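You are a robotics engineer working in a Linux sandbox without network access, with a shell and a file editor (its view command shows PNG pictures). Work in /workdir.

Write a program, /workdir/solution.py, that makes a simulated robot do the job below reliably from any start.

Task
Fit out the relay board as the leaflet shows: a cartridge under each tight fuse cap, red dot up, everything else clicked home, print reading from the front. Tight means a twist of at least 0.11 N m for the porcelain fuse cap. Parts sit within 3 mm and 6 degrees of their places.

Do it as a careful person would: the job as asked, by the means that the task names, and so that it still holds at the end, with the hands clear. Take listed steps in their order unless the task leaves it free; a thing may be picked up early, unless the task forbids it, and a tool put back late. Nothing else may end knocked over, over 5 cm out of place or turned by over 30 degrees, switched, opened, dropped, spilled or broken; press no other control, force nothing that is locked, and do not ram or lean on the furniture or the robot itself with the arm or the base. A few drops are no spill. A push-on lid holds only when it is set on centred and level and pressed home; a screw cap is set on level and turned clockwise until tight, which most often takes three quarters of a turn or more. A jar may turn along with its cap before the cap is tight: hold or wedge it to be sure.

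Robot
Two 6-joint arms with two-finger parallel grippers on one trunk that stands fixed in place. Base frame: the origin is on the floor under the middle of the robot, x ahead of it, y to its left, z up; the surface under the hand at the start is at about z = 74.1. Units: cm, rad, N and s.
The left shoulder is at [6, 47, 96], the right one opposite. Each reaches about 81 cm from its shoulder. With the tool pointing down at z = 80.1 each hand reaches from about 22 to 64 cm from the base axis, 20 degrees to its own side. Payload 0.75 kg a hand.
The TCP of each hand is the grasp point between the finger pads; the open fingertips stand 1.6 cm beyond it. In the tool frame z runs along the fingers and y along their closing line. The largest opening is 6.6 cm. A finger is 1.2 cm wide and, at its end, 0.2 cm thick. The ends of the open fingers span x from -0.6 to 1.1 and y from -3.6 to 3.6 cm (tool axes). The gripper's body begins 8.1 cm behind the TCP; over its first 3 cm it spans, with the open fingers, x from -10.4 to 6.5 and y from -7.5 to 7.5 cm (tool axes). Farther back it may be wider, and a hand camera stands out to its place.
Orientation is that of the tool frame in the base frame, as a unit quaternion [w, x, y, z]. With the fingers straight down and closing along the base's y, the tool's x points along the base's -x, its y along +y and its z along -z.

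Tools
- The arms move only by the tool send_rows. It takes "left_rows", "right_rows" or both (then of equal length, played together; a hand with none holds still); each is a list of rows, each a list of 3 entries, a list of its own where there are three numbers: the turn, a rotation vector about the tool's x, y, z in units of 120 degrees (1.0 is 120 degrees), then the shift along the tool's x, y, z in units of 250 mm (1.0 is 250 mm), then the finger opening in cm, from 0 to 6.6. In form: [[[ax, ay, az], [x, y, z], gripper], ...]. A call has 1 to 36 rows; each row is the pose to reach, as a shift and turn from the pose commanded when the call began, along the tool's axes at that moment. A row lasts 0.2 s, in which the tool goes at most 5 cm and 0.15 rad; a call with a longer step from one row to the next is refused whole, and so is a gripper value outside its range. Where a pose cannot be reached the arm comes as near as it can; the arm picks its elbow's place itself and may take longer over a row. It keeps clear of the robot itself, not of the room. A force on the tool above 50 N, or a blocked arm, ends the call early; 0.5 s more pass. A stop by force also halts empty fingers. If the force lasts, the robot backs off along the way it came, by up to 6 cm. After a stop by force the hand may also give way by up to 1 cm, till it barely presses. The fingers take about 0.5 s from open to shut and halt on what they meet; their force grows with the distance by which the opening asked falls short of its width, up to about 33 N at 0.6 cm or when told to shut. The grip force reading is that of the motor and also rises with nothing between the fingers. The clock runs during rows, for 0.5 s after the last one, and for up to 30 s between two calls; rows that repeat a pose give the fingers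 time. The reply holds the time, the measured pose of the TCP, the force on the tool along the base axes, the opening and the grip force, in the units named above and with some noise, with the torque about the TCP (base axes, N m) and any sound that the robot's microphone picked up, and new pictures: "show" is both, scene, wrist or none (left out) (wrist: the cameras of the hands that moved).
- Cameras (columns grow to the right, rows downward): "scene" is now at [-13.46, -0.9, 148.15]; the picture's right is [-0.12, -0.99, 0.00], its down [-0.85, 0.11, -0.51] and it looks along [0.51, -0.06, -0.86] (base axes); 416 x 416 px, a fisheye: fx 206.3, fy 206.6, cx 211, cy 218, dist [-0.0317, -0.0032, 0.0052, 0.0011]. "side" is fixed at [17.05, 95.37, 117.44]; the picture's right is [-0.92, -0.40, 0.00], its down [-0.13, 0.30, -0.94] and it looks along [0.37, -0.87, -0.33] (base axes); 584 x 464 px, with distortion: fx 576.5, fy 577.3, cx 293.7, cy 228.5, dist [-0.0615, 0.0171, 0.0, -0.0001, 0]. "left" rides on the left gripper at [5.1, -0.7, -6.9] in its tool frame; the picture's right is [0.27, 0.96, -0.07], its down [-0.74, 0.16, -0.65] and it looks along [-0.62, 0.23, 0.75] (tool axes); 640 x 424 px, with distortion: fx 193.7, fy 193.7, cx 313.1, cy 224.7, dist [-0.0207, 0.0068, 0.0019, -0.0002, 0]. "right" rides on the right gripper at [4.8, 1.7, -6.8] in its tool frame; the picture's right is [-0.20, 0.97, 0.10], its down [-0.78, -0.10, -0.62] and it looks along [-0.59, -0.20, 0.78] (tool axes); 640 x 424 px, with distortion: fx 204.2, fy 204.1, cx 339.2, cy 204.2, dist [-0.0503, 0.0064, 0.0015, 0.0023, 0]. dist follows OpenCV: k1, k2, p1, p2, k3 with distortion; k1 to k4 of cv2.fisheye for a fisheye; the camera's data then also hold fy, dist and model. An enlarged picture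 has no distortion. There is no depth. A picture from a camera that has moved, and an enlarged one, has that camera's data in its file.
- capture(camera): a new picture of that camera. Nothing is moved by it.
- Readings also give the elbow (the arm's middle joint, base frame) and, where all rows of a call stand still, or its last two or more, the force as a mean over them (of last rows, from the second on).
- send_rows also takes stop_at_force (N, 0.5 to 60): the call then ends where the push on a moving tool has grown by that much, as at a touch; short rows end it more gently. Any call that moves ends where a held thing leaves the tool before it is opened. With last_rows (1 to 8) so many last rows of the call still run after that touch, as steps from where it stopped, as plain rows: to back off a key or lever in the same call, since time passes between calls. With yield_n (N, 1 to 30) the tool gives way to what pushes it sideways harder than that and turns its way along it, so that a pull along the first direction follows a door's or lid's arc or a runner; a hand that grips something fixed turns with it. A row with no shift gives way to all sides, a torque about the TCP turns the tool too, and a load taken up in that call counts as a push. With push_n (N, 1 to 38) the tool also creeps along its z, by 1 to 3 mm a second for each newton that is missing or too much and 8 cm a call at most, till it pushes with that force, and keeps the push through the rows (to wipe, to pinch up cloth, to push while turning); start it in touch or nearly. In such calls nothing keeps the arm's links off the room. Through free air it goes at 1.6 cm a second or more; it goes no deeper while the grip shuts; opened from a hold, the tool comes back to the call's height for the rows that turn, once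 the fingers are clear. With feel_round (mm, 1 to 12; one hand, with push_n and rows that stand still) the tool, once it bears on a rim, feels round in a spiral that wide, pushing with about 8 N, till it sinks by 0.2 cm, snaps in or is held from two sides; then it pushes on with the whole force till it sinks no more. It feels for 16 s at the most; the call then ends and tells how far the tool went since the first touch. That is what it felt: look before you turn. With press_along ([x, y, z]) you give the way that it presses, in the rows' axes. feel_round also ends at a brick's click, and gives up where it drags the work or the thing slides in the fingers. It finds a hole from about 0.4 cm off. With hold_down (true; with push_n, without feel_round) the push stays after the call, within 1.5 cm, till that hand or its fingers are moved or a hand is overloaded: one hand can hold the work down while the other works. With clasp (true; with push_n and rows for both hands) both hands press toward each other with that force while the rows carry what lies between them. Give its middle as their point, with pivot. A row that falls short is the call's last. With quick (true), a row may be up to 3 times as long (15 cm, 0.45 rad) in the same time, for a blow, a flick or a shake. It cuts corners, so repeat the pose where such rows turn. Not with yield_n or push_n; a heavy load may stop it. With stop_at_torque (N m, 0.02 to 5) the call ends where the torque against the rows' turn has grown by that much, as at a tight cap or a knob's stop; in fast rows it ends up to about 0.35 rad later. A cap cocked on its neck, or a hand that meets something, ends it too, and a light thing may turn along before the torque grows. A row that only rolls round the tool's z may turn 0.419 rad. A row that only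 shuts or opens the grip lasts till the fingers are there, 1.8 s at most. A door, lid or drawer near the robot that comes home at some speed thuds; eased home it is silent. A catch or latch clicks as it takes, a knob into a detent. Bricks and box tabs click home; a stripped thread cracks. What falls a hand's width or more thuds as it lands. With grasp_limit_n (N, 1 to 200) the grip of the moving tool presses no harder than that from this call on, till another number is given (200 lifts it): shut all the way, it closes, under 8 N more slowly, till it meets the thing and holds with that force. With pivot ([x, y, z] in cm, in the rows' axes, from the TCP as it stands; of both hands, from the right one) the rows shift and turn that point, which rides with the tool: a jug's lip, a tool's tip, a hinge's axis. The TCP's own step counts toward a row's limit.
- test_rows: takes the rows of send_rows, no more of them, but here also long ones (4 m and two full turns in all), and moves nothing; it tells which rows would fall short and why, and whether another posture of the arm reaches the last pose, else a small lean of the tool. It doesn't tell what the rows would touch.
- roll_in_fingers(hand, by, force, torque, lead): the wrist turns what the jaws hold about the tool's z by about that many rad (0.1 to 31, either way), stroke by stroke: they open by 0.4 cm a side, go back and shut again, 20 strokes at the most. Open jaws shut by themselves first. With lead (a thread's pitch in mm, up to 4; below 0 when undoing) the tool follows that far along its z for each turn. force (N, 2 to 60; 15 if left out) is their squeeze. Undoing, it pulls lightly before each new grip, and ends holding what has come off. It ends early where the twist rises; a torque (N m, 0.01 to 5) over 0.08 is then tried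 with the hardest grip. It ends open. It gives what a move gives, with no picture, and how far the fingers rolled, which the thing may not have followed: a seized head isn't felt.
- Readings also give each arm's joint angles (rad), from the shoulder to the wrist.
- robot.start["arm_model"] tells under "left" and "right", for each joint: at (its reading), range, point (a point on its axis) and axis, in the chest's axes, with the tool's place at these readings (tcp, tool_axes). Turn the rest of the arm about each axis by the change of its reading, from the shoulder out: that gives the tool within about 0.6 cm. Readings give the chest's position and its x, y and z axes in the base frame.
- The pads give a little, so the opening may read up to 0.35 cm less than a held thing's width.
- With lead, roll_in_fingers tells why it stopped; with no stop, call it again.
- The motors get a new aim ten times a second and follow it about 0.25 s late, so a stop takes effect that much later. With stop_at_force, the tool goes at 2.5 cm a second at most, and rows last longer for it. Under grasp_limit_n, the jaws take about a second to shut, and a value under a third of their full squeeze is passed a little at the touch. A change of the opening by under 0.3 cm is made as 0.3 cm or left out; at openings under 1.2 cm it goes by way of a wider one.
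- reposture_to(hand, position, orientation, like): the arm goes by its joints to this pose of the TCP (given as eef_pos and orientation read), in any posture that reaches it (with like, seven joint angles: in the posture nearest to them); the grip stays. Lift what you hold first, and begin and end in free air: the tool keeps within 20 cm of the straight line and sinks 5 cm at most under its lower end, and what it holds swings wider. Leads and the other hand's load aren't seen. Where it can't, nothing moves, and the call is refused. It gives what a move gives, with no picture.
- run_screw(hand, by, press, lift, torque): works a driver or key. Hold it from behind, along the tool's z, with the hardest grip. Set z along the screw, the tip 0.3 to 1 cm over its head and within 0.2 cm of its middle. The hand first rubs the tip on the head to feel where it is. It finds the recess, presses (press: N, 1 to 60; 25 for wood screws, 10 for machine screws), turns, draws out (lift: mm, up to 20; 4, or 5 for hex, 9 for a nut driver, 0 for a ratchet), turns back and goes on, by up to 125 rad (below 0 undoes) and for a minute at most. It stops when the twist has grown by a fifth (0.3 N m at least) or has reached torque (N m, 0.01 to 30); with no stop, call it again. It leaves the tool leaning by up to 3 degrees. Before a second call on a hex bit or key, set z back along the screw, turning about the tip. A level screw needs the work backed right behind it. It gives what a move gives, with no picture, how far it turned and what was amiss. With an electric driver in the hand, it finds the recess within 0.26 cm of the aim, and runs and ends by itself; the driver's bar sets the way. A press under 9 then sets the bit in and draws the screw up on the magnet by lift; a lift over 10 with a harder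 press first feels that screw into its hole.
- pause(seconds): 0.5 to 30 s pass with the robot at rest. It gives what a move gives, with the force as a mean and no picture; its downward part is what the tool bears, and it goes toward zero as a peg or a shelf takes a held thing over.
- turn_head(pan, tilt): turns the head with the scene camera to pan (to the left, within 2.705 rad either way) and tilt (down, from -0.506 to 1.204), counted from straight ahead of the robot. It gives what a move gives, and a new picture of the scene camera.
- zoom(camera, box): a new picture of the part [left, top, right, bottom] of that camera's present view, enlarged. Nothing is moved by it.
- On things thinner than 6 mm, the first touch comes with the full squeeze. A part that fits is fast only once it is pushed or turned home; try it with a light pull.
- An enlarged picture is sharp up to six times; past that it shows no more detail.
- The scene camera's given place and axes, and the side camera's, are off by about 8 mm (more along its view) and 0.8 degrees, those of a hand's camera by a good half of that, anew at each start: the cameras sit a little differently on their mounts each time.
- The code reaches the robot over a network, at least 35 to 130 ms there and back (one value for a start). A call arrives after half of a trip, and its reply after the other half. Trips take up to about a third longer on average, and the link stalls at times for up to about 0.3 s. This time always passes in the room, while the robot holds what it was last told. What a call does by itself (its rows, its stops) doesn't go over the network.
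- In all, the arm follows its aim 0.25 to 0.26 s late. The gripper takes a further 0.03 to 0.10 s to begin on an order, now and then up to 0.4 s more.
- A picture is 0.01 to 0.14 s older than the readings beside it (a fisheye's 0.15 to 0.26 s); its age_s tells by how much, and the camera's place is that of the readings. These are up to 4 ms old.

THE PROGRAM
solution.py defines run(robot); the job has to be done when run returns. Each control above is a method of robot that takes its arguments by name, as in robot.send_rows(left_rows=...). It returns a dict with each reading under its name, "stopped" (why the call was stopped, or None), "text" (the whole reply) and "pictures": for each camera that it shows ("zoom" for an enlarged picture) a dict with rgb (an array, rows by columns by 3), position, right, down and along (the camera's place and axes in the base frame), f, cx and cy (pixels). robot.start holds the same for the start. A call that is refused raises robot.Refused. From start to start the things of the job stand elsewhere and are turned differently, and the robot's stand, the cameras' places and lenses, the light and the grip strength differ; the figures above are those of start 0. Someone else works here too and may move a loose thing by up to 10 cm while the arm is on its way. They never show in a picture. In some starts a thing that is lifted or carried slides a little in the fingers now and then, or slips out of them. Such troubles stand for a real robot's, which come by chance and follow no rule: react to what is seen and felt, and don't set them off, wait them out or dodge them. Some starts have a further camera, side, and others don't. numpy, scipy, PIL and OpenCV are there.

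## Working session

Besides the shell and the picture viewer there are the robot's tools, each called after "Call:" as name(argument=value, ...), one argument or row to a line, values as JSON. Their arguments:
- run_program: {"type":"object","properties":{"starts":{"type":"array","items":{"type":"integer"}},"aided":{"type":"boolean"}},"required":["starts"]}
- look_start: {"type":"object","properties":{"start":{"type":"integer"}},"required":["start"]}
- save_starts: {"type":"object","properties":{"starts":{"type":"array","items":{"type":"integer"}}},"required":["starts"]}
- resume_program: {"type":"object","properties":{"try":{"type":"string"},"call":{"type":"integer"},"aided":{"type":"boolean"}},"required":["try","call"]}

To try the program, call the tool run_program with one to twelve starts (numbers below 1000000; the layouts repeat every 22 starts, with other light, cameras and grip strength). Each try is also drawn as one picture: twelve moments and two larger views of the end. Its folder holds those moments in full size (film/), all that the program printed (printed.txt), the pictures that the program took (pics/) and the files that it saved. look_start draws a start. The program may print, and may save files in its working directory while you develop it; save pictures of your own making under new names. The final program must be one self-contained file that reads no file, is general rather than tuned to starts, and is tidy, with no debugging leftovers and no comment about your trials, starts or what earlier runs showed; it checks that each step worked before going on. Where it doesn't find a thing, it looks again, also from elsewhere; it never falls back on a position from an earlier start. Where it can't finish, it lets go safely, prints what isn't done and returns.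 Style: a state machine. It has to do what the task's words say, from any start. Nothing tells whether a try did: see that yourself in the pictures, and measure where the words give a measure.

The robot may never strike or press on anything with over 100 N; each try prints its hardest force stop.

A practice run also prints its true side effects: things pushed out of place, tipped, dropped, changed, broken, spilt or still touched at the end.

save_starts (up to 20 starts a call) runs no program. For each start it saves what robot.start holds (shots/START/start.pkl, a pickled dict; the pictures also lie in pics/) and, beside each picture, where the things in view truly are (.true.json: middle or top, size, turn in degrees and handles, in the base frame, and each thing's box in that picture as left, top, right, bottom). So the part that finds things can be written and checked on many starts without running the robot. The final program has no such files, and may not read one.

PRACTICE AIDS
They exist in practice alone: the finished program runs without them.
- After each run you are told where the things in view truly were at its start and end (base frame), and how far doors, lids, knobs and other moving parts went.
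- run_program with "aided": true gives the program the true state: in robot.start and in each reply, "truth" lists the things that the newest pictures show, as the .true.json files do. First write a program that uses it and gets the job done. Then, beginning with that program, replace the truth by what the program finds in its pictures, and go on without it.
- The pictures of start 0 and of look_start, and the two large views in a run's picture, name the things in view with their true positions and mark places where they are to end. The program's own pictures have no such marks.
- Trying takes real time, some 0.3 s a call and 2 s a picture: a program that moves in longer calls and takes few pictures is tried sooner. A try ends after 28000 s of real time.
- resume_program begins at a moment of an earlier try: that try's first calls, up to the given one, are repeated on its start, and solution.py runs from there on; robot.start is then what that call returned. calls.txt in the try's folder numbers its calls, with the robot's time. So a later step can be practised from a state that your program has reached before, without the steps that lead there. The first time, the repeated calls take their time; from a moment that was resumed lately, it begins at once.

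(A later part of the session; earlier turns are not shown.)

```bash
cd /workdir && cat src/d_vision.py dev/lib.py dev/base0.py
```

```text
# --------------------------------------------------------------------------- pictures

NEAR = 1.5
OPPONENT = np.array([[1 / 3, 1 / 3, 1 / 3], [1, -1, 0], [0.5, 0.5, -1]], np.float32)


class View:
    """A picture without distortion, and the pose of the camera that took it."""

    def __init__(self, rgb, focal, centre, camera):
        self.rgb, self.focal, self.centre, self.camera = rgb.astype(np.float32), focal, np.array(centre), camera
        self.size = np.array(rgb.shape[1::-1])

    @classmethod
    def of(cls, picture):
        rgb, focal, centre = np.asarray(picture["rgb"]), picture["f"], lens_matrix(picture)[:2, 2]
        if picture.get("model") == "radial":
            ideal = np.array([[focal, 0, centre[0]], [0, focal, centre[1]], [0, 0, 1]])
            maps = cv2.initUndistortRectifyMap(lens_matrix(picture), np.array(picture["dist"], float), None, ideal,
                                               rgb.shape[1::-1], cv2.CV_32FC1)
            rgb = cv2.remap(rgb, *maps, cv2.INTER_CUBIC, borderMode=cv2.BORDER_REPLICATE)
        return cls(rgb, focal, centre, camera_pose(picture))

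    def project(self, points):
        return points[..., :2] / np.maximum(points[..., 2:], 1e-3) * self.focal + self.centre

    def pixels(self, points):
        return self.project(apply(inv(self.camera), points))

    def rays(self, pixels):
        flat = (np.asarray(pixels) - self.centre) / self.focal
        return np.concatenate([flat, np.ones_like(flat[..., :1])], -1)

    def onto(self, pixels, point, normal=(0, 0, 1)):
        """Where the rays of these pixels meet a plane."""
        rays = self.rays(pixels) @ self.camera[:3, :3].T
        return self.camera[:3, 3] + rays * ((point - self.camera[:3, 3]) @ normal / (rays @ normal))[..., None]

    def towards(self, point, density, radius):
        """The picture of a camera turned to a point: `density` pixels a cm, `radius` cm around the point."""
        along = point - self.camera[:3, 3]
        right = unit(np.cross(self.camera[:3, 1], along))
        camera = self.camera.copy()
        camera[:3, :3] = np.stack([right, np.cross(unit(along), right), unit(along)], 1)
        half, focal = int(radius * density), density * norm(along)
        grid = np.stack(np.meshgrid(*[np.arange(-half, half + 1) / focal] * 2, 1.0), -1)[:, :, 0]
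        smooth = cv2.GaussianBlur(self.rgb, (0, 0), np.clip(0.4 * self.focal / focal, 0.1, 4))
        return View(sample(smooth, self.pixels(apply(camera, grid))), focal, (half, half), camera)

    def inside(self, pixels, margin=0):
        return ((pixels >= margin) & (pixels <= self.size - 1 - margin)).all(-1)

    def reduced(self, factor):
        width, height = self.size // factor
        rgb = cv2.resize(self.rgb[:height * factor, :width * factor], (width, height), interpolation=cv2.INTER_AREA)
        return View(rgb, self.focal / factor, (self.centre + 0.5) / factor - 0.5, self.camera)

    def mat_colour(self):
        pixels = self.rgb[::4, ::4].reshape(-1, 3)
        green = pixels[(pixels[:, 1] > 1.2 * pixels[:, 0]) & (pixels[:, 1] > 0.9 * pixels[:, 2]) & (pixels[:, 1] > 60)]
        return np.median(green, 0) if len(green) > 0.05 * len(pixels) else np.array(MAT, np.float32)


def camera_pose(picture):
    axes = np.stack([picture["right"], picture["down"], picture["along"]], 1)
    return pose(picture["position"], Rotation.from_matrix(axes).as_rotvec())


def lens_matrix(picture):
    return np.array([[picture["f"], 0, picture["cx"] - 0.5],
                     [0, picture.get("fy", picture["f"]), picture["cy"] - 0.5], [0, 0, 1]])


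def sample(image, pixels):
    return cv2.remap(image, pixels.astype(np.float32), None, cv2.INTER_LINEAR, borderMode=cv2.BORDER_REPLICATE)


def clip_near(polygon):
    """The part of a polygon that lies in front of the camera."""
    kept = []
    for a, b in zip(polygon, np.roll(polygon, -1, 0)):
        if a[2] >= NEAR:
            kept.append(a)
        if (a[2] >= NEAR) != (b[2] >= NEAR):
            kept.append(a + (b - a) * (NEAR - a[2]) / (b[2] - a[2]))
    return np.array(kept)


class Drawing:
    """What a view should show of some shapes: colour, nearness (1 / depth) and the owner of each pixel."""

    def __init__(self, view, things):
        width, height = view.size
        self.nearness = np.zeros((height, width), np.float32)
        faces = np.zeros((height, width), np.int32)
        palette, owners = [view.mat_colour[None]], [-1]
        across = ((np.arange(width) - view.centre[0]) / view.focal).astype(np.float32)
        down = ((np.arange(height) - view.centre[1]) / view.focal).astype(np.float32)[:, None]
        for owner, (shape, place) in enumerate(things):
            place = inv(view.camera) @ place
            points = apply(place, shape.points)
            normals = shape.normals @ place[:3, :3].T
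            offsets = (normals * points[shape.anchors]).sum(1)
            pixels = view.project(points)
            low = np.minimum.reduceat(np.c_[pixels, points[:, 2]][shape.corners], shape.starts)
            high = np.maximum.reduceat(np.c_[pixels, points[:, 2]][shape.corners], shape.starts)
            shown = ((offsets < -1e-3) & (high[:, 2] > NEAR) & (high[:, :2] > 0).all(1)
                     & (low[:, :2] < view.size - 1).all(1))
            boxes = np.c_[np.clip(low[:, :2], 0, view.size), np.clip(high[:, :2] + 2, 0, view.size)].astype(int)
            for index in np.flatnonzero(shown):
                face = shape.faces[index]
                outline = pixels[face] if low[index, 2] >= NEAR else view.project(clip_near(points[face]))
                x0, y0, x1, y1 = boxes[index].tolist()
                cover = np.zeros((y1 - y0, x1 - x0), np.uint8)
                cv2.fillConvexPoly(cover, ((outline - (x0, y0)) * 16).astype(np.int32), 1, shift=4)
                a, b, c = (normals[index] / offsets[index]).tolist()
                nearness = np.minimum(a * across[x0:x1] + (b * down[y0:y1] + c), 1 / max(float(low[index, 2]), NEAR))
                front = (nearness > self.nearness[y0:y1, x0:x1]) & cover.view(bool)
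                np.copyto(self.nearness[y0:y1, x0:x1], nearness, where=front)
                faces[y0:y1, x0:x1][front] = len(owners) + index
            light = 0.58 + 0.42 * np.clip(normals @ view.camera[2, :3], -0.4, 1)
            palette.append(shape.colours * light[:, None])
            owners += [owner] * len(shape.faces)
        self.rgb = np.concatenate(palette).astype(np.float32)[faces]
        self.owner = np.array(owners)[faces]


# --------------------------------------------------------------------------- fitting shapes to pictures

class Clues:
    """Points of a shape, a direction in the picture for each, and where along it the picture may show them."""

    def __init__(self, view, points, normals, found):
        self.view, self.points, self.normals, self.found = view, points, normals, found

    def misses(self, place):
        """Pixels from each point to its nearest candidate."""
        gaps = self.found - (self.view.pixels(apply(place, self.points)) * self.normals).sum(1)[:, None]
        return gaps[np.arange(len(gaps)), np.abs(gaps).argmin(1)]

    def slopes(self, place):
        """How the points move along their directions with a small change of the pose."""
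        place = inv(self.view.camera) @ place
        seen = apply(place, self.points)
        pull = np.c_[self.normals, -(self.normals * seen[:, :2]).sum(1) / seen[:, 2]] * (self.view.focal / seen[:, 2:])
        pull = pull @ place[:3, :3]
        return np.c_[pull, np.cross(self.points, pull)]


class Outline:
    """Points on the visible edges of a shape, with the change of colour expected across each."""

    def __init__(self, view, shape, place, others=(), step=5.0):
        drawing = Drawing(view, [(shape, place), *others])
        place = inv(view.camera) @ place
        points = apply(place, shape.points)
        facing = ((shape.normals @ place[:3, :3].T) * points[shape.anchors]).sum(1) < 0
        left, right = facing[shape.sides].T
        edges = np.flatnonzero((left != right) | (left & shape.marked))
        ends = points[shape.edges[edges]]
        length = norm(ends[:, 1] - ends[:, 0], axis=1) * view.focal / np.maximum(ends[:, :, 2].mean(1), 5.0)
        length = np.minimum(length, norm(np.diff(view.project(ends), axis=1)[:, 0], axis=1))
        total = np.r_[0, np.cumsum(length)]
        marks = np.arange(step / 2, total[-1], step)
        which = np.searchsorted(total, marks, side="right") - 1
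        share = ((marks - total[which]) / length[which])[:, None]
        start, along = ends[which, 0], ends[which, 1] - ends[which, 0]
        spots = start + share * along
        pixels = view.project(spots)
        normals = unit(view.project(spots + 1e-3 * along) - pixels)[:, ::-1] * [1, -1]
        keep = np.flatnonzero(view.inside(pixels, 5) & (spots[:, 2] > NEAR))

        def beside(image, distance):
            column, row = np.rint(pixels[keep] + distance * normals[keep]).astype(int).T
            return image[row, column]

        nearness = 1 / spots[keep, 2] * (1 + 1.5 / view.focal)
        unhidden = np.minimum.reduce([beside(drawing.nearness, d) for d in (-1.2, 0, 1.2)]) <= nearness
        foreign = cv2.dilate(np.where(drawing.owner > 0, drawing.nearness, 0), np.ones((7, 7)))
        contrast = (beside(drawing.rgb, 1.8) - beside(drawing.rgb, -1.8)) @ OPPONENT.T
        usable = unhidden & (beside(foreign, 0) < nearness) & (norm(contrast, axis=1) > 18)
        keep = keep[usable]
        self.view, self.contrast = view, contrast[usable]
        self.points, self.normals = apply(inv(place), spots[keep]), normals[keep]
        self.edge, self.share = edges[which[keep]], share[keep]

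    def search(self, place, reach):
        """The three likeliest edges of the picture within `reach` pixels of each point."""
        if not len(self.points):
            return Clues(self.view, self.points, self.normals, np.zeros((0, 3)))
        pixels = self.view.pixels(apply(place, self.points))
        steps = np.arange(-reach - 2, reach + 3)
        lines = pixels[:, None] + steps[:, None] * self.normals[:, None]
        sideways = self.normals[:, None, ::-1] * [1, -1]
        profile = sum(sample(self.view.rgb, lines + k * sideways) for k in (-1.2, 0, 1.2)) @ OPPONENT.T / 3
        change = profile[:, 2:] - profile[:, :-2]
        strength = norm(change, axis=2)
        likeness = (unit(change) * unit(self.contrast)[:, None]).sum(2)[:, 1:-1]
        before, here, after = strength[:, :-2], strength[:, 1:-1], strength[:, 2:]
        least = np.maximum(7, 0.12 * norm(self.contrast, axis=1))[:, None]
        merit = here * likeness * ((here >= before) & (here > after) & (here > least) & (likeness > 0.3))
        offset = steps[2:-2] + 0.5 * (after - before) / np.maximum(2 * here - before - after, 1e-3)
        best = np.argsort(-merit, axis=1)[:, :3]
        merit, offset = np.take_along_axis(merit, best, 1), np.take_along_axis(offset, best, 1)
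        offset[merit <= 0.4 * merit[:, :1]] = 1e4
        return Clues(self.view, self.points, self.normals, offset + (pixels * self.normals).sum(1)[:, None])


def adjust(clues, place, guess, doubt, widths):
    """Robust least squares for a pose, held to `guess` by the covariance `doubt`."""
    belief = inv(doubt)
    for width in widths:
        misses = np.concatenate([c.misses(place) for c in clues])
        slopes = np.concatenate([c.slopes(place) for c in clues])
        weights = np.maximum(1 - (misses / (2.5 * width)) ** 2, 0) ** 2 / (2 * width) ** 2
        weighted = slopes.T * weights
        step = np.linalg.solve(weighted @ slopes + belief, weighted @ misses - belief @ to_vector(inv(guess) @ place))
        place = place @ from_vector(step)
    return place


def match_patches(view, shape, place, guess, doubt, others, half, reach):
    """Brings a large shape near its pose by finding patches of its drawing in the picture."""
    drawing = Drawing(view, [(shape, place), *others])
    drawn, real = (cv2.GaussianBlur(image @ OPPONENT.T, (0, 0), 0.8) for image in (drawing.rgb, view.rgb))
    real = cv2.copyMakeBorder(real, *[reach] * 4, cv2.BORDER_REPLICATE)
    points, found = [], []
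    for x, y in itertools.product(*(range(half, side - half, half) for side in view.size)):
        window = np.s_[y - half:y + half + 1, x - half:x + half + 1]
        if drawing.owner[y, x] or (drawing.owner[window] > 0).mean() > 0.25 or norm(drawn[window].std((0, 1))) < 18:
            continue
        area = real[y - half:y + half + 2 * reach + 1, x - half:x + half + 2 * reach + 1]
        _, score, _, at = cv2.minMaxLoc(cv2.matchTemplate(area, drawn[window], cv2.TM_CCOEFF_NORMED))
        if score > 0.5:
            points.append(view.rays((x, y)) / drawing.nearness[y, x])
            found.append((x + at[0] - reach, y + at[1] - reach))
    if len(points) < 6:
        return place
    clues = Clues(view, np.repeat(apply(inv(place) @ view.camera, points), 2, 0), np.tile(np.eye(2), (len(points), 1)),
                  np.reshape(found, (-1, 1)))
    return adjust([clues], place, guess, doubt, np.geomspace(reach, 1.0, 12))


def likeness_map(view, shape, place, ignore=None):
    """How well the shape's drawing matches the picture when it is moved off the middle to each pixel."""
    extent = np.abs(view.pixels(apply(place, shape.points)) - view.centre).max(0)
    half = np.minimum(extent.astype(int) + 3, view.size // 2 - 1)
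    size = 2 * half + 1
    fine = View(np.broadcast_to(view.mat_colour, (2 * size[1], 2 * size[0], 3)), 2 * view.focal, 2 * half + 0.5,
                view.camera)
    drawing = Drawing(fine, [(shape, place)])
    drawn = cv2.GaussianBlur(cv2.resize(drawing.rgb, size, interpolation=cv2.INTER_AREA), (0, 0), 0.6) @ OPPONENT.T
    body = cv2.resize((drawing.owner == 0).astype(np.float32), size, interpolation=cv2.INTER_AREA)
    weight = cv2.dilate(body, np.ones((5, 5)))
    weight /= weight.sum()
    drawn -= (drawn * weight[..., None]).sum((0, 1))
    valid = np.ones(view.rgb.shape[:2], np.float32) if ignore is None else 1 - ignore.astype(np.float32)
    real = (view.rgb - view.mat_colour) @ OPPONENT.T * valid[..., None]

    def mean(image, template=1.0):
        return cv2.filter2D(image, -1, weight * template, borderType=cv2.BORDER_CONSTANT)

    seen = np.maximum(mean(valid), 1e-3)
    shared, real_spread, drawn_spread = 0, mean((real ** 2).sum(2)), mean(valid, (drawn ** 2).sum(2))
    for real_part, drawn_part in zip(cv2.split(real), cv2.split(drawn)):
        real_mean, drawn_mean = mean(real_part), mean(valid, drawn_part)
        shared += mean(real_part, drawn_part) - real_mean * drawn_mean / seen
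        real_spread -= real_mean ** 2 / seen
        drawn_spread -= drawn_mean ** 2 / seen
    product = np.maximum(real_spread, 0.3 * drawn_spread) * drawn_spread
    return shared / np.sqrt(np.maximum(product, 1.0)) * np.minimum(seen / 0.6, 1)


def locate(view, shape, place, reach, yaws, others=(), density=8.0, most=1):
    """Searches `reach` cm around a pose, in its own x-y plane: (score, pose) of the best matches."""
    middle = apply(place, shape.middle)
    near = view.towards(middle, density, reach + shape.radius + 0.5)
    grid = np.stack(np.meshgrid(*map(np.arange, near.size)), -1)
    ignore = ~view.inside(view.pixels(apply(near.camera, near.rays(grid))))
    if len(others):
        ignore |= Drawing(near, others).nearness > density / near.focal
    maps = np.array([likeness_map(near, shape, place @ turn(z=yaw), ignore) for yaw in yaws])
    moves = near.onto(grid, middle, place[:3, 2]) - middle
    scores = np.where(norm(moves, axis=2) <= reach, maps.max(0), -1)
    matches = []
    for _ in range(most):
        at = np.unravel_index(scores.argmax(), scores.shape)
        matches.append((float(scores[at]), shift(*moves[at]) @ place @ turn(z=yaws[maps[:, at[0], at[1]].argmax()])))
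        scores[norm(moves - moves[at], axis=2) < 2.0] = -1
    return matches


def fit_edges(views, shape, place, guess, doubt, others=(), reaches=(10, 4)):
    """Fits a shape's edges to pictures from one viewpoint: its pose and the share of its edges that show."""
    for reach in reaches:
        outlines = [Outline(view, shape, place, others) for view in views]
        for near in (reach, max(reach // 2, 2)):
            clues = [outline.search(place, near) for outline in outlines]
            place = adjust(clues, place, guess, doubt, np.geomspace(near / 2, max(near / 6, 0.5), 5))
    misses = np.concatenate([c.misses(place) for c in clues])
    return place, (np.abs(misses) < 1.0).sum() / max(len(misses), 30)
import os;os.environ['OPENBLAS_NUM_THREADS']='1'
"""dev loader: builds the sources with tunable numbers"""
import re,glob,sys,types,numpy as np,json,cv2,pickle,time,os
PAT=re.compile(r'(?<![\w])_\((-?[\d.]+)\)')
def source(upto='z'):
    return ''.join(open(f).read() for f in sorted(glob.glob('/workdir/src/*.py')) if os.path.basename(f)[0]<=upto)
def plain(src): return PAT.sub(r'\1',src)
def module(upto='z'):
    m=types.ModuleType('S');sys.modules['S']=m;src=plain(source(upto));open('/workdir/tmp/_S.py','w').write(src)
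    exec(compile(src,'/workdir/tmp/_S.py','exec'),m.__dict__);return m
class Tun:
    def __init__(s,S):
        s.S=S;s.text=open('/workdir/src/c_models.py').read()
        ms=list(PAT.finditer(s.text));s.v=np.array([float(m.group(1)) for m in ms])
        s.line=[s.text[:m.start()].count('\n')+1 for m in ms]
        k=iter(range(9999));s.code=compile(PAT.sub(lambda m:'_V[%d]'%next(k),s.text),'models','exec')
    def make(s,expr,v=None,scale=1.):
        g=dict(s.S.__dict__);g['_V']=s.v if v is None else v;exec(s.code,g);return eval(expr,g).finish(scale)
    def jac(s,expr):
        p0=s.make(expr).points;J={}
        for i in range(len(s.v)):
            v=s.v.copy();v[i]+=1e-3
            g=dict(s.S.__dict__);g['_V']=v;exec(s.code,g);d=(np.array(eval(expr,g).points)-p0)/1e-3
            if abs(d).max()>1e-6:J[i]=d
        return J
    def save(s):
        k=iter(range(9999));open('/workdir/src/c_models.py','w').write(PAT.sub(lambda m:'_(%s)'%(round(float(s.v[next(k)]),3)+0.0),s.text))
def load(f):
    c=json.load(open(f[:-4]+'.json'))
    c={k:(np.array(v) if isinstance(v,list) else v) for k,v in c.items()}
    c['rgb']=cv2.imread(f)[...,::-1].copy();c['file']=f
    return c
def groups(run,S):
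    """views grouped by camera pose"""
    G=[]
    for f in sorted(glob.glob(f'/workdir/runs/{run}/pics/*.png'),key=lambda f:int(os.path.basename(f).split('_')[0])):
        c=load(f)
        if c.get('model')=='fisheye': continue
        v=S.View.of(c);v.given=v.camera.copy();v.name=run[:3]+'/'+os.path.basename(f)[:-4]
        for g in G[::-1][:1]+[g for g in G if 'side' in g[0].name]:
            if 'zoom' in f and np.linalg.norm(g[0].given[:3,3]-v.given[:3,3])<0.3: g.append(v);break
        else: G.append([v])
    return G
def overlay(S,view,things,k=1,others=()):
    im=cv2.resize(view.rgb.clip(0,255).astype(np.uint8),None,fx=k,fy=k,interpolation=cv2.INTER_CUBIC)
    for shape,T in things:
        o=S.Outline(view,shape,T,others,step=3./min(k,1.5));m=o.search(T,3).misses(T)
        for p,e in zip(view.pixels(S.apply(T,o.points)),m):
            cv2.circle(im,tuple((((p+.5)*k-.5)*16).astype(int).tolist()),10,(0,255,0) if abs(e)<1 else (255,0,0),-1,cv2.LINE_AA,4)
    cv2.putText(im,getattr(view,'name',''),(2,12),0,0.45,(255,255,0),1)
    return im
def mont(ims,cols,out='/workdir/tmp/m.png'):
    h=max(i.shape[0] for i in ims);w=max(i.shape[1] for i in ims)
    M=np.zeros((h*((len(ims)+cols-1)//cols),w*cols,3),np.uint8)
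    for k,i in enumerate(ims): M[k//cols*h:k//cols*h+i.shape[0],k%cols*w:k%cols*w+i.shape[1]]=np.clip(i,0,255)
    cv2.imwrite(out,M[...,::-1])
np.set_printoptions(precision=2,suppress=True,linewidth=170)
AB={'auxiliary contact block':'aux','blue plug-in relay':'B','orange plug-in relay':'O','duct cover':'duct','fuse cartridge':'ca','green terminal block':'gT','orange terminal block':'oT','plug-in timer':'T','porcelain fuse cap':'cap'}
def truth0(s):
    th={}
    for f in glob.glob(f'/workdir/shots/{s}/pics/*.true.json'):
        for t in json.load(open(f))['things']: th[(t['name'],tuple(t['centre']))]=t
    return list(th.values())
import numpy as np, pickle, time, cv2
from scipy.spatial.transform import Rotation as Rot, Slerp
DOWN=np.diag([-1.,1.,-1.])
def Rz(a): return Rot.from_rotvec([0,0,a]).as_matrix()
def Ry(a): return Rot.from_rotvec([0,a,0]).as_matrix()
def Rx(a): return Rot.from_rotvec([a,0,0]).as_matrix()
def tool(yaw,tilt=0.): return Rz(np.radians(yaw))@Ry(-np.radians(tilt))@DOWN
def q2R(q): return Rot.from_quat([q[1],q[2],q[3],q[0]]).as_matrix()
LOG=[]
class Arm:
    def __init__(s,robot,h):
        s.robot=robot;s.h=h;s.upd(robot.start);s.cp=s.p.copy();s.cR=s.R.copy();s.g=min(6.6,robot.start[h+'_grip_width'])
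    def upd(s,r):
        s.r=r;s.p=np.array(r[s.h+'_eef_pos']);s.R=q2R(r[s.h+'_orientation']);s.F=np.array(r[s.h+'_wrist_force']);s.q=np.array(r[s.h+'_joint angles']);s.T=np.array(r[s.h+'_torque'])
    def go(s,p=None,R=None,g=None,v=3.,w=0.12,hold=0,**k):
        p=s.cp if p is None else np.array(p,float);R=s.cR if R is None else R;g=s.g if g is None else g
        while True:
            d=s.cR.T@(p-s.cp);rv=Rot.from_matrix(s.cR.T@R).as_rotvec()
            n=max(1,int(np.ceil(max(np.linalg.norm(d)/v,np.linalg.norm(rv)/w))))
            m=min(n,36-hold)
            rows=[[list(rv*i/n/np.radians(120)),list(d*i/n/25),g] for i in range(1,m+1)]
            rows+=[rows[-1]]*hold
            r=s.robot.send_rows(**{s.h+'_rows':rows},**k);s.upd(r)
            s.cp=s.cp+s.cR@d*m/n;s.cR=s.cR@Rot.from_rotvec(rv*m/n).as_matrix();s.g=g
            LOG.append(dict(h=s.h,cp=s.cp.copy(),cR=s.cR.copy(),r={a:b for a,b in r.items() if a!='pictures'}))
            if m==n or r['stopped']: return r
def proj(c,P):
    P=np.atleast_2d(P)-c['position'];X=np.stack([P@c['right'],P@c['down'],P@c['along']],1)
    K=np.array([[c['f'],0,c['cx']],[0,c.get('fy',c['f']),c['cy']],[0,0,1]])
    if c.get('model')=='fisheye': return cv2.fisheye.projectPoints(X[None],np.zeros(3),np.zeros(3),K,np.array(c['dist']))[0][0]
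    return cv2.projectPoints(X,np.zeros(3),np.zeros(3),K,np.array(c.get('dist',np.zeros(5))))[0][:,0]
def zoom_at(robot,name,c,P,k):
    u,v=proj(c,P)[0];h,w=c['rgb'].shape[:2];a,b=w/k/2,h/k/2
    u=np.clip(u,a,w-a);v=np.clip(v,b,h-b)
    return robot.zoom(camera=name,box=[float(u-a),float(v-b),float(u+a),float(v+b)])
```

```bash
cd /workdir && cat tmp/s1.py; echo ------; cat tmp/f2.py; echo -----; cat solution.py | tail -60; cat runs/007_start0/calls.txt | head -20; ls runs/007_start0
```

```text
import sys;sys.path.insert(0,'dev')
from lib import *
S=module('d');from S import *
EX=dict(ca='cartridge_shape()',cap='cap_shape()',B='relay_shape(BLUE)',O='relay_shape(ORANGE)',T='timer_shape()',aux='contact_block_shape()',gT='terminal_shape(4,GREEN)',oT='terminal_shape(3,ORANGE)',duct='cover_shape()')
NUM=dict(ca=3,cap=3,B=2,O=2,T=2,aux=1,gT=1,oT=1,duct=2)
board=board_shape().finish()
for s in map(int,sys.argv[1:]):
    vs=[v for g in groups(f'005_start{s}',S) for v in g if 'zoom' in v.name][1:]
    tr=truth0(s);st=[t['size'][0]/14.25 for t in tr if 'duct' in t['name']][0];zt=tr[0]['foot_top_z'][0]
    t=time.time();v=vs[2]
    P=pose((51,5,75.3),(0,0,-np.pi/2));c=v.camera[:3,3]
    sc,P=max((locate(v,board,shift(*(P[:3,3]-c)*k)@P,15,np.arange(-12,13,4)*DEG,density=2)[0] for k in (-.06,0,.06)),key=lambda a:a[0])
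    D=spread(4,(1,1,5));Q=match_patches(v,board,P,P,D,(),14,12);Q,s2=fit_edges(vs,board,Q,P,D,reaches=(4,2))
    e=to_vector(Q@turn(z=-yaw_of(Q)))[3:]/DEG
    cb=inv(Q)@v.camera;se=(c[2]-zt)/(cb[2,3]+1.2)
    cb[:3,3]*=st;B=pose((0,0,zt+1.2*st),(0,0,yaw_of(Q)));B[:2,3]=c[:2]-(B@cb)[:2,3]
    print('==',s,'%.2f %.2f'%(sc,s2),B[:3,3],round(yaw_of(Q)/DEG,1),e,'scale %.3f %.3f'%(st,se),'%.1fs'%(time.time()-t))
    for v in vs: v.camera=B@cb
    sh={k:eval(e).finish(st) for k,e in EX.items()};bs=board_shape().finish(st)
    def best(p): return min(vs,key=lambda v:abs(v.pixels(p)-v.size/2).max())
    t=time.time()
    for k,shape in sh.items():
        cand=[];rnd=k in('ca','cap')
        for x in np.arange(29,75,14):
            for y in np.arange(-33,53,14):
                p=(x,y,zt)
                if (abs(apply(inv(B),p))[:2]<(9,5.5)).all(): continue
                cand+=locate(best(p),shape,pose(p),10,[0] if rnd else np.arange(0,180,15 if k=='duct' else 45)*DEG-np.pi,density=2 if k=='duct' else 4,most=3)
        cand=[c for c in sorted(cand,key=lambda c:-c[0]) if (abs((inv(B)@c[1])[:2,3])>np.array([16,12.5])*st).any()];keep=[]
        for c in cand:
            if all(norm(c[1][:3,3]-d[1][:3,3])>2.5 for d in keep): keep.append(c)
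        res=[]
        for c0,P in keep[:NUM[k]+5]:
            v=best(P[:3,3]);sc,P=locate(v,shape,P,2,[0] if rnd else np.arange(-10,11,5)*DEG if k=='duct' else np.arange(0,360,20)*DEG,density=4 if k=='duct' else 9)[0]
            P,s2=fit_edges([v],shape,P,P,spread((.5,.5,.01),(.1,.1,10)),reaches=(4,2))
            sc=locate(v,shape,P,.3,[0],density=9)[0][0]
            tt=min((t for t in tr if AB[t['name']]==k),key=lambda t:norm(t['centre'][:2]-P[:2,3]));d=norm(tt['centre'][:2]-P[:2,3])
            res.append((sc,c0,s2,d,0 if rnd else wrap(yaw_of(P)-tt['yaw']*DEG)/DEG,P))
        res.sort(key=lambda r:-r[0])
        print('  ',k,' | '.join('%.2f %.2f %.2f '%r[:3]+('ok %d'%r[4] if r[3]<3.5 else '(%d,%d)'%tuple(r[5][:2,3])) for r in res[:NUM[k]+2]))
    print('   %.1fs'%(time.time()-t))
------
import sys;sys.path.insert(0,'dev')
from lib import *
S=module('d');from S import *
tun=Tun(S)
def tp(r,h): q=r[h+'_orientation'];return pose(r[h+'_eef_pos'],Rotation.from_quat([*q[1:],q[0]]).as_rotvec())
C=[]
for s in range(22):
    st=pickle.load(open(f'shots/{s}/start.pkl','rb'))
    for h in ('left','right'):
        v=View.of(st['pictures'][h]);v.name=f'{s}{h}';M=inv(tp(st,h))@v.camera;C.append([h,M,M.copy(),[(v,st[h+'_grip_width'])]])
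for h,w,g in pickle.load(open('tmp/fing.pkl','rb')):
    if w>1:
        for a in g: v=View(*a);v.name=h+str(w);C[h=='right'][3].append((v,w))
print(np.array([to_vector(c[1]) for c in C]).min(0),np.array([to_vector(c[1]) for c in C]).max(0),[int(c[3][0][0].focal) for c in C], {tuple(c[3][0][0].size) for c in C})
Js={s:tun.jac(f'finger_shape({s})') for s in (1,-1)};idx=sorted(Js[1]);n0=len(idx);N=n0+6*len(C)
for reach,wd in [(25,10)]*3+[(14,4)]*4+[(8,2)]*4+[(4,1)]*3:
    sh={s:tun.make(f'finger_shape({s})') for s in (1,-1)};H=np.zeros((N,N));b=np.zeros(N);st=[]
    for ci,(h,M0,M,vs) in enumerate(C):
        cols=list(range(n0))+list(range(n0+6*ci,n0+6*ci+6))
        for v,w in vs:
            v.camera=M
            for s in (1,-1):
                P=shift(y=s*w/2);ol=Outline(v,sh[s],P,[(sh[-s],inv(P))]);c=ol.search(P,reach);m=c.misses(P);sl=c.slopes(P);wt=(abs(m)<100)/(1+(m/wd)**2);st.append(abs(m)<1)
                e=sh[s].edges[ol.edge]
                J=np.c_[np.stack([((Js[s][i][e[:,0]]*(1-ol.share)+Js[s][i][e[:,1]]*ol.share)*sl[:,:3]).sum(1) for i in idx],1),sl[:,:3],np.cross(apply(P,ol.points),sl[:,:3])]
                H[np.ix_(cols,cols)]+=(J.T*wt)@J;b[cols]+=(J.T*wt)@np.where(wt>0,m,0)
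        L=inv(spread(.3,.4,M0))*10;cc=cols[n0:];H[np.ix_(cc,cc)]+=L;b[cc]-=L@to_vector(M0@inv(M))
    d=np.linalg.solve(H+np.eye(N)*300,b);tun.v[idx]+=d[:n0]
    for ci,c in enumerate(C): c[2]=inv(from_vector(d[n0+6*ci:n0+6*ci+6]))@c[2]
print(np.concatenate(st).mean())
E=np.array([to_vector(inv(c[1])@c[2])*[1,1,1,57,57,57] for c in C]);print(E.mean(0),E.std(0),abs(E).max(0));print(C[0][2][:3,3],C[1][2][:3,3])
tun.save()
mont([overlay(S,v,[(sh[s],shift(y=s*w/2)) for s in (1,-1)]) for v,w in (C[0][3][2],C[1][3][6],C[9][3][0])],3)
-----
LOG=[]
class Arm:
    def __init__(s,robot,h):
        s.robot=robot;s.h=h;s.upd(robot.start);s.cp=s.p.copy();s.cR=s.R.copy();s.g=min(6.6,robot.start[h+'_grip_width'])
    def upd(s,r):
        s.r=r;s.p=np.array(r[s.h+'_eef_pos']);s.R=q2R(r[s.h+'_orientation']);s.F=np.array(r[s.h+'_wrist_force']);s.q=np.array(r[s.h+'_joint angles']);s.T=np.array(r[s.h+'_torque'])
    def go(s,p=None,R=None,g=None,v=3.,w=0.12,hold=0,**k):
        p=s.cp if p is None else np.array(p,float);R=s.cR if R is None else R;g=s.g if g is None else g
        while True:
            d=s.cR.T@(p-s.cp);rv=Rot.from_matrix(s.cR.T@R).as_rotvec()
            n=max(1,int(np.ceil(max(np.linalg.norm(d)/v,np.linalg.norm(rv)/w))))
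            m=min(n,36-hold)
            rows=[[list(rv*i/n/np.radians(120)),list(d*i/n/25),g] for i in range(1,m+1)]
            rows+=[rows[-1]]*hold
            r=s.robot.send_rows(**{s.h+'_rows':rows},**k);s.upd(r)
            s.cp=s.cp+s.cR@d*m/n;s.cR=s.cR@Rot.from_rotvec(rv*m/n).as_matrix();s.g=g
            LOG.append(dict(h=s.h,cp=s.cp.copy(),cR=s.cR.copy(),r={a:b for a,b in r.items() if a!='pictures'}))
            if m==n or r['stopped']: return r
def proj(c,P):
    P=np.atleast_2d(P)-c['position'];X=np.stack([P@c['right'],P@c['down'],P@c['along']],1)
    K=np.array([[c['f'],0,c['cx']],[0,c.get('fy',c['f']),c['cy']],[0,0,1]])
    if c.get('model')=='fisheye': return cv2.fisheye.projectPoints(X[None],np.zeros(3),np.zeros(3),K,np.array(c['dist']))[0][0]
    return cv2.projectPoints(X,np.zeros(3),np.zeros(3),K,np.array(c.get('dist',np.zeros(5))))[0][:,0]
def zoom_at(robot,name,c,P,k):
    u,v=proj(c,P)[0];h,w=c['rgb'].shape[:2];a,b=w/k/2,h/k/2
    u=np.clip(u,a,w-a);v=np.clip(v,b,h-b)
    return robot.zoom(camera=name,box=[float(u-a),float(v-b),float(u+a),float(v+b)])
def run(robot):
    t=time.time()
    L=Arm(robot,'left');R=Arm(robot,'right')
    sd=robot.start['pictures']['side']
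    for P in ([60,19,77],[60,1,80],[51,17,76],[51,-5,77],[43,18,76],[49,29,76.5],[42,28,76],[38,-14,77],[63,32,76]): zoom_at(robot,'side',sd,P,6)
    L.go([30,20,92],tool(0),hold=3);zoom_at(robot,'side',sd,[31,20,99],2.5)
    L.go([30,20,92],tool(-80),hold=3);zoom_at(robot,'side',sd,[30,20,99],2.5)
    L.go(g=2,hold=3);zoom_at(robot,'side',sd,[30,20,94],5)
    R.go([28,-30,100],tool(0))
    for A,p in ((L,[27,8,88]),(R,[27,-30,88])):
        for g in (6.6,4.5,2.5,0.0):
            r=A.go(p,tool(0),g=g,hold=4,show='wrist');c=r['pictures'][A.h]
            zoom_at(robot,A.h,c,A.p+A.R[:,2]*0.5,2.5)
        A.go([p[0],p[1],96],g=6.6)
    R.go([28,-58,106],tool(-25))
    def view(A,p,yaw,tilt,targets):
        w=np.array(p)-20*tool(yaw,tilt)[:,2]-[6,47 if A.h=='left' else -47,96]
        if np.linalg.norm(w)>59.8: print('far',p,np.linalg.norm(w));return
        r=A.go(p,tool(yaw,tilt),hold=3,show='wrist');c=r['pictures'][A.h]
        for P,k in targets: zoom_at(robot,A.h,c,P,k)
    FU=[60,16,77];KA=[51.5,16,76];XT=[41.2,14.4,75];KM=[60,0.5,80];KT=[51,-6,77];X2=[41.2,-.6,75];K1=[60,-6,77]
    view(L,[40,15,88],0,20,[(KA,3),(XT,3),(FU,4)])
    view(L,[56,16,88],-20,25,[(FU,2.5),(KA,2.5),(KM,3)])
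    view(L,[56,8,91],-50,30,[(FU,2.5),(KM,3),(KT,3)])
    view(L,[56,22,88],-80,20,[(FU,2.5),(KA,2.5),(KM,4)])
    view(L,[45,18,87],-90,15,[(XT,2.5),(KA,2.5),([45.5,21,77],3)])
    L.go([30,35,100],tool(0));L.go([28,62,106],tool(25))
    R.go([35,-25,100],tool(0))
    view(R,[50,-5,88],0,15,[(KT,2.5),(KM,3),(K1,3.5)])
    view(R,[56,-5,91],50,30,[(KT,2.5),(KM,3),(K1,3)])
    view(R,[50,-8,88],85,20,[(KT,2.5),(KM,3),(X2,4),([45.5,-8,77],3)])
    view(R,[38,0,88],0,20,[(X2,3),(KT,3),([45.5,7,77],3)])
    pickle.dump(LOG,open('log.pkl','wb'))
1 0.1 s zoom
2 0.1 s zoom
3 0.2 s zoom
4 0.2 s zoom
5 0.2 s zoom
6 0.3 s zoom
7 0.3 s zoom
8 0.4 s zoom
9 0.4 s zoom
10 2.8 s send_rows
11 2.8 s zoom
12 6.4 s send_rows
13 6.4 s zoom
14 8.2 s send_rows
15 8.2 s zoom
16 10.8 s send_rows
17 14.5 s send_rows
18 14.6 s zoom
19 16.3 s send_rows
20 16.4 s zoom
calls.txt
film
film.png
log.pkl
pics
printed.txt
solution.py
```

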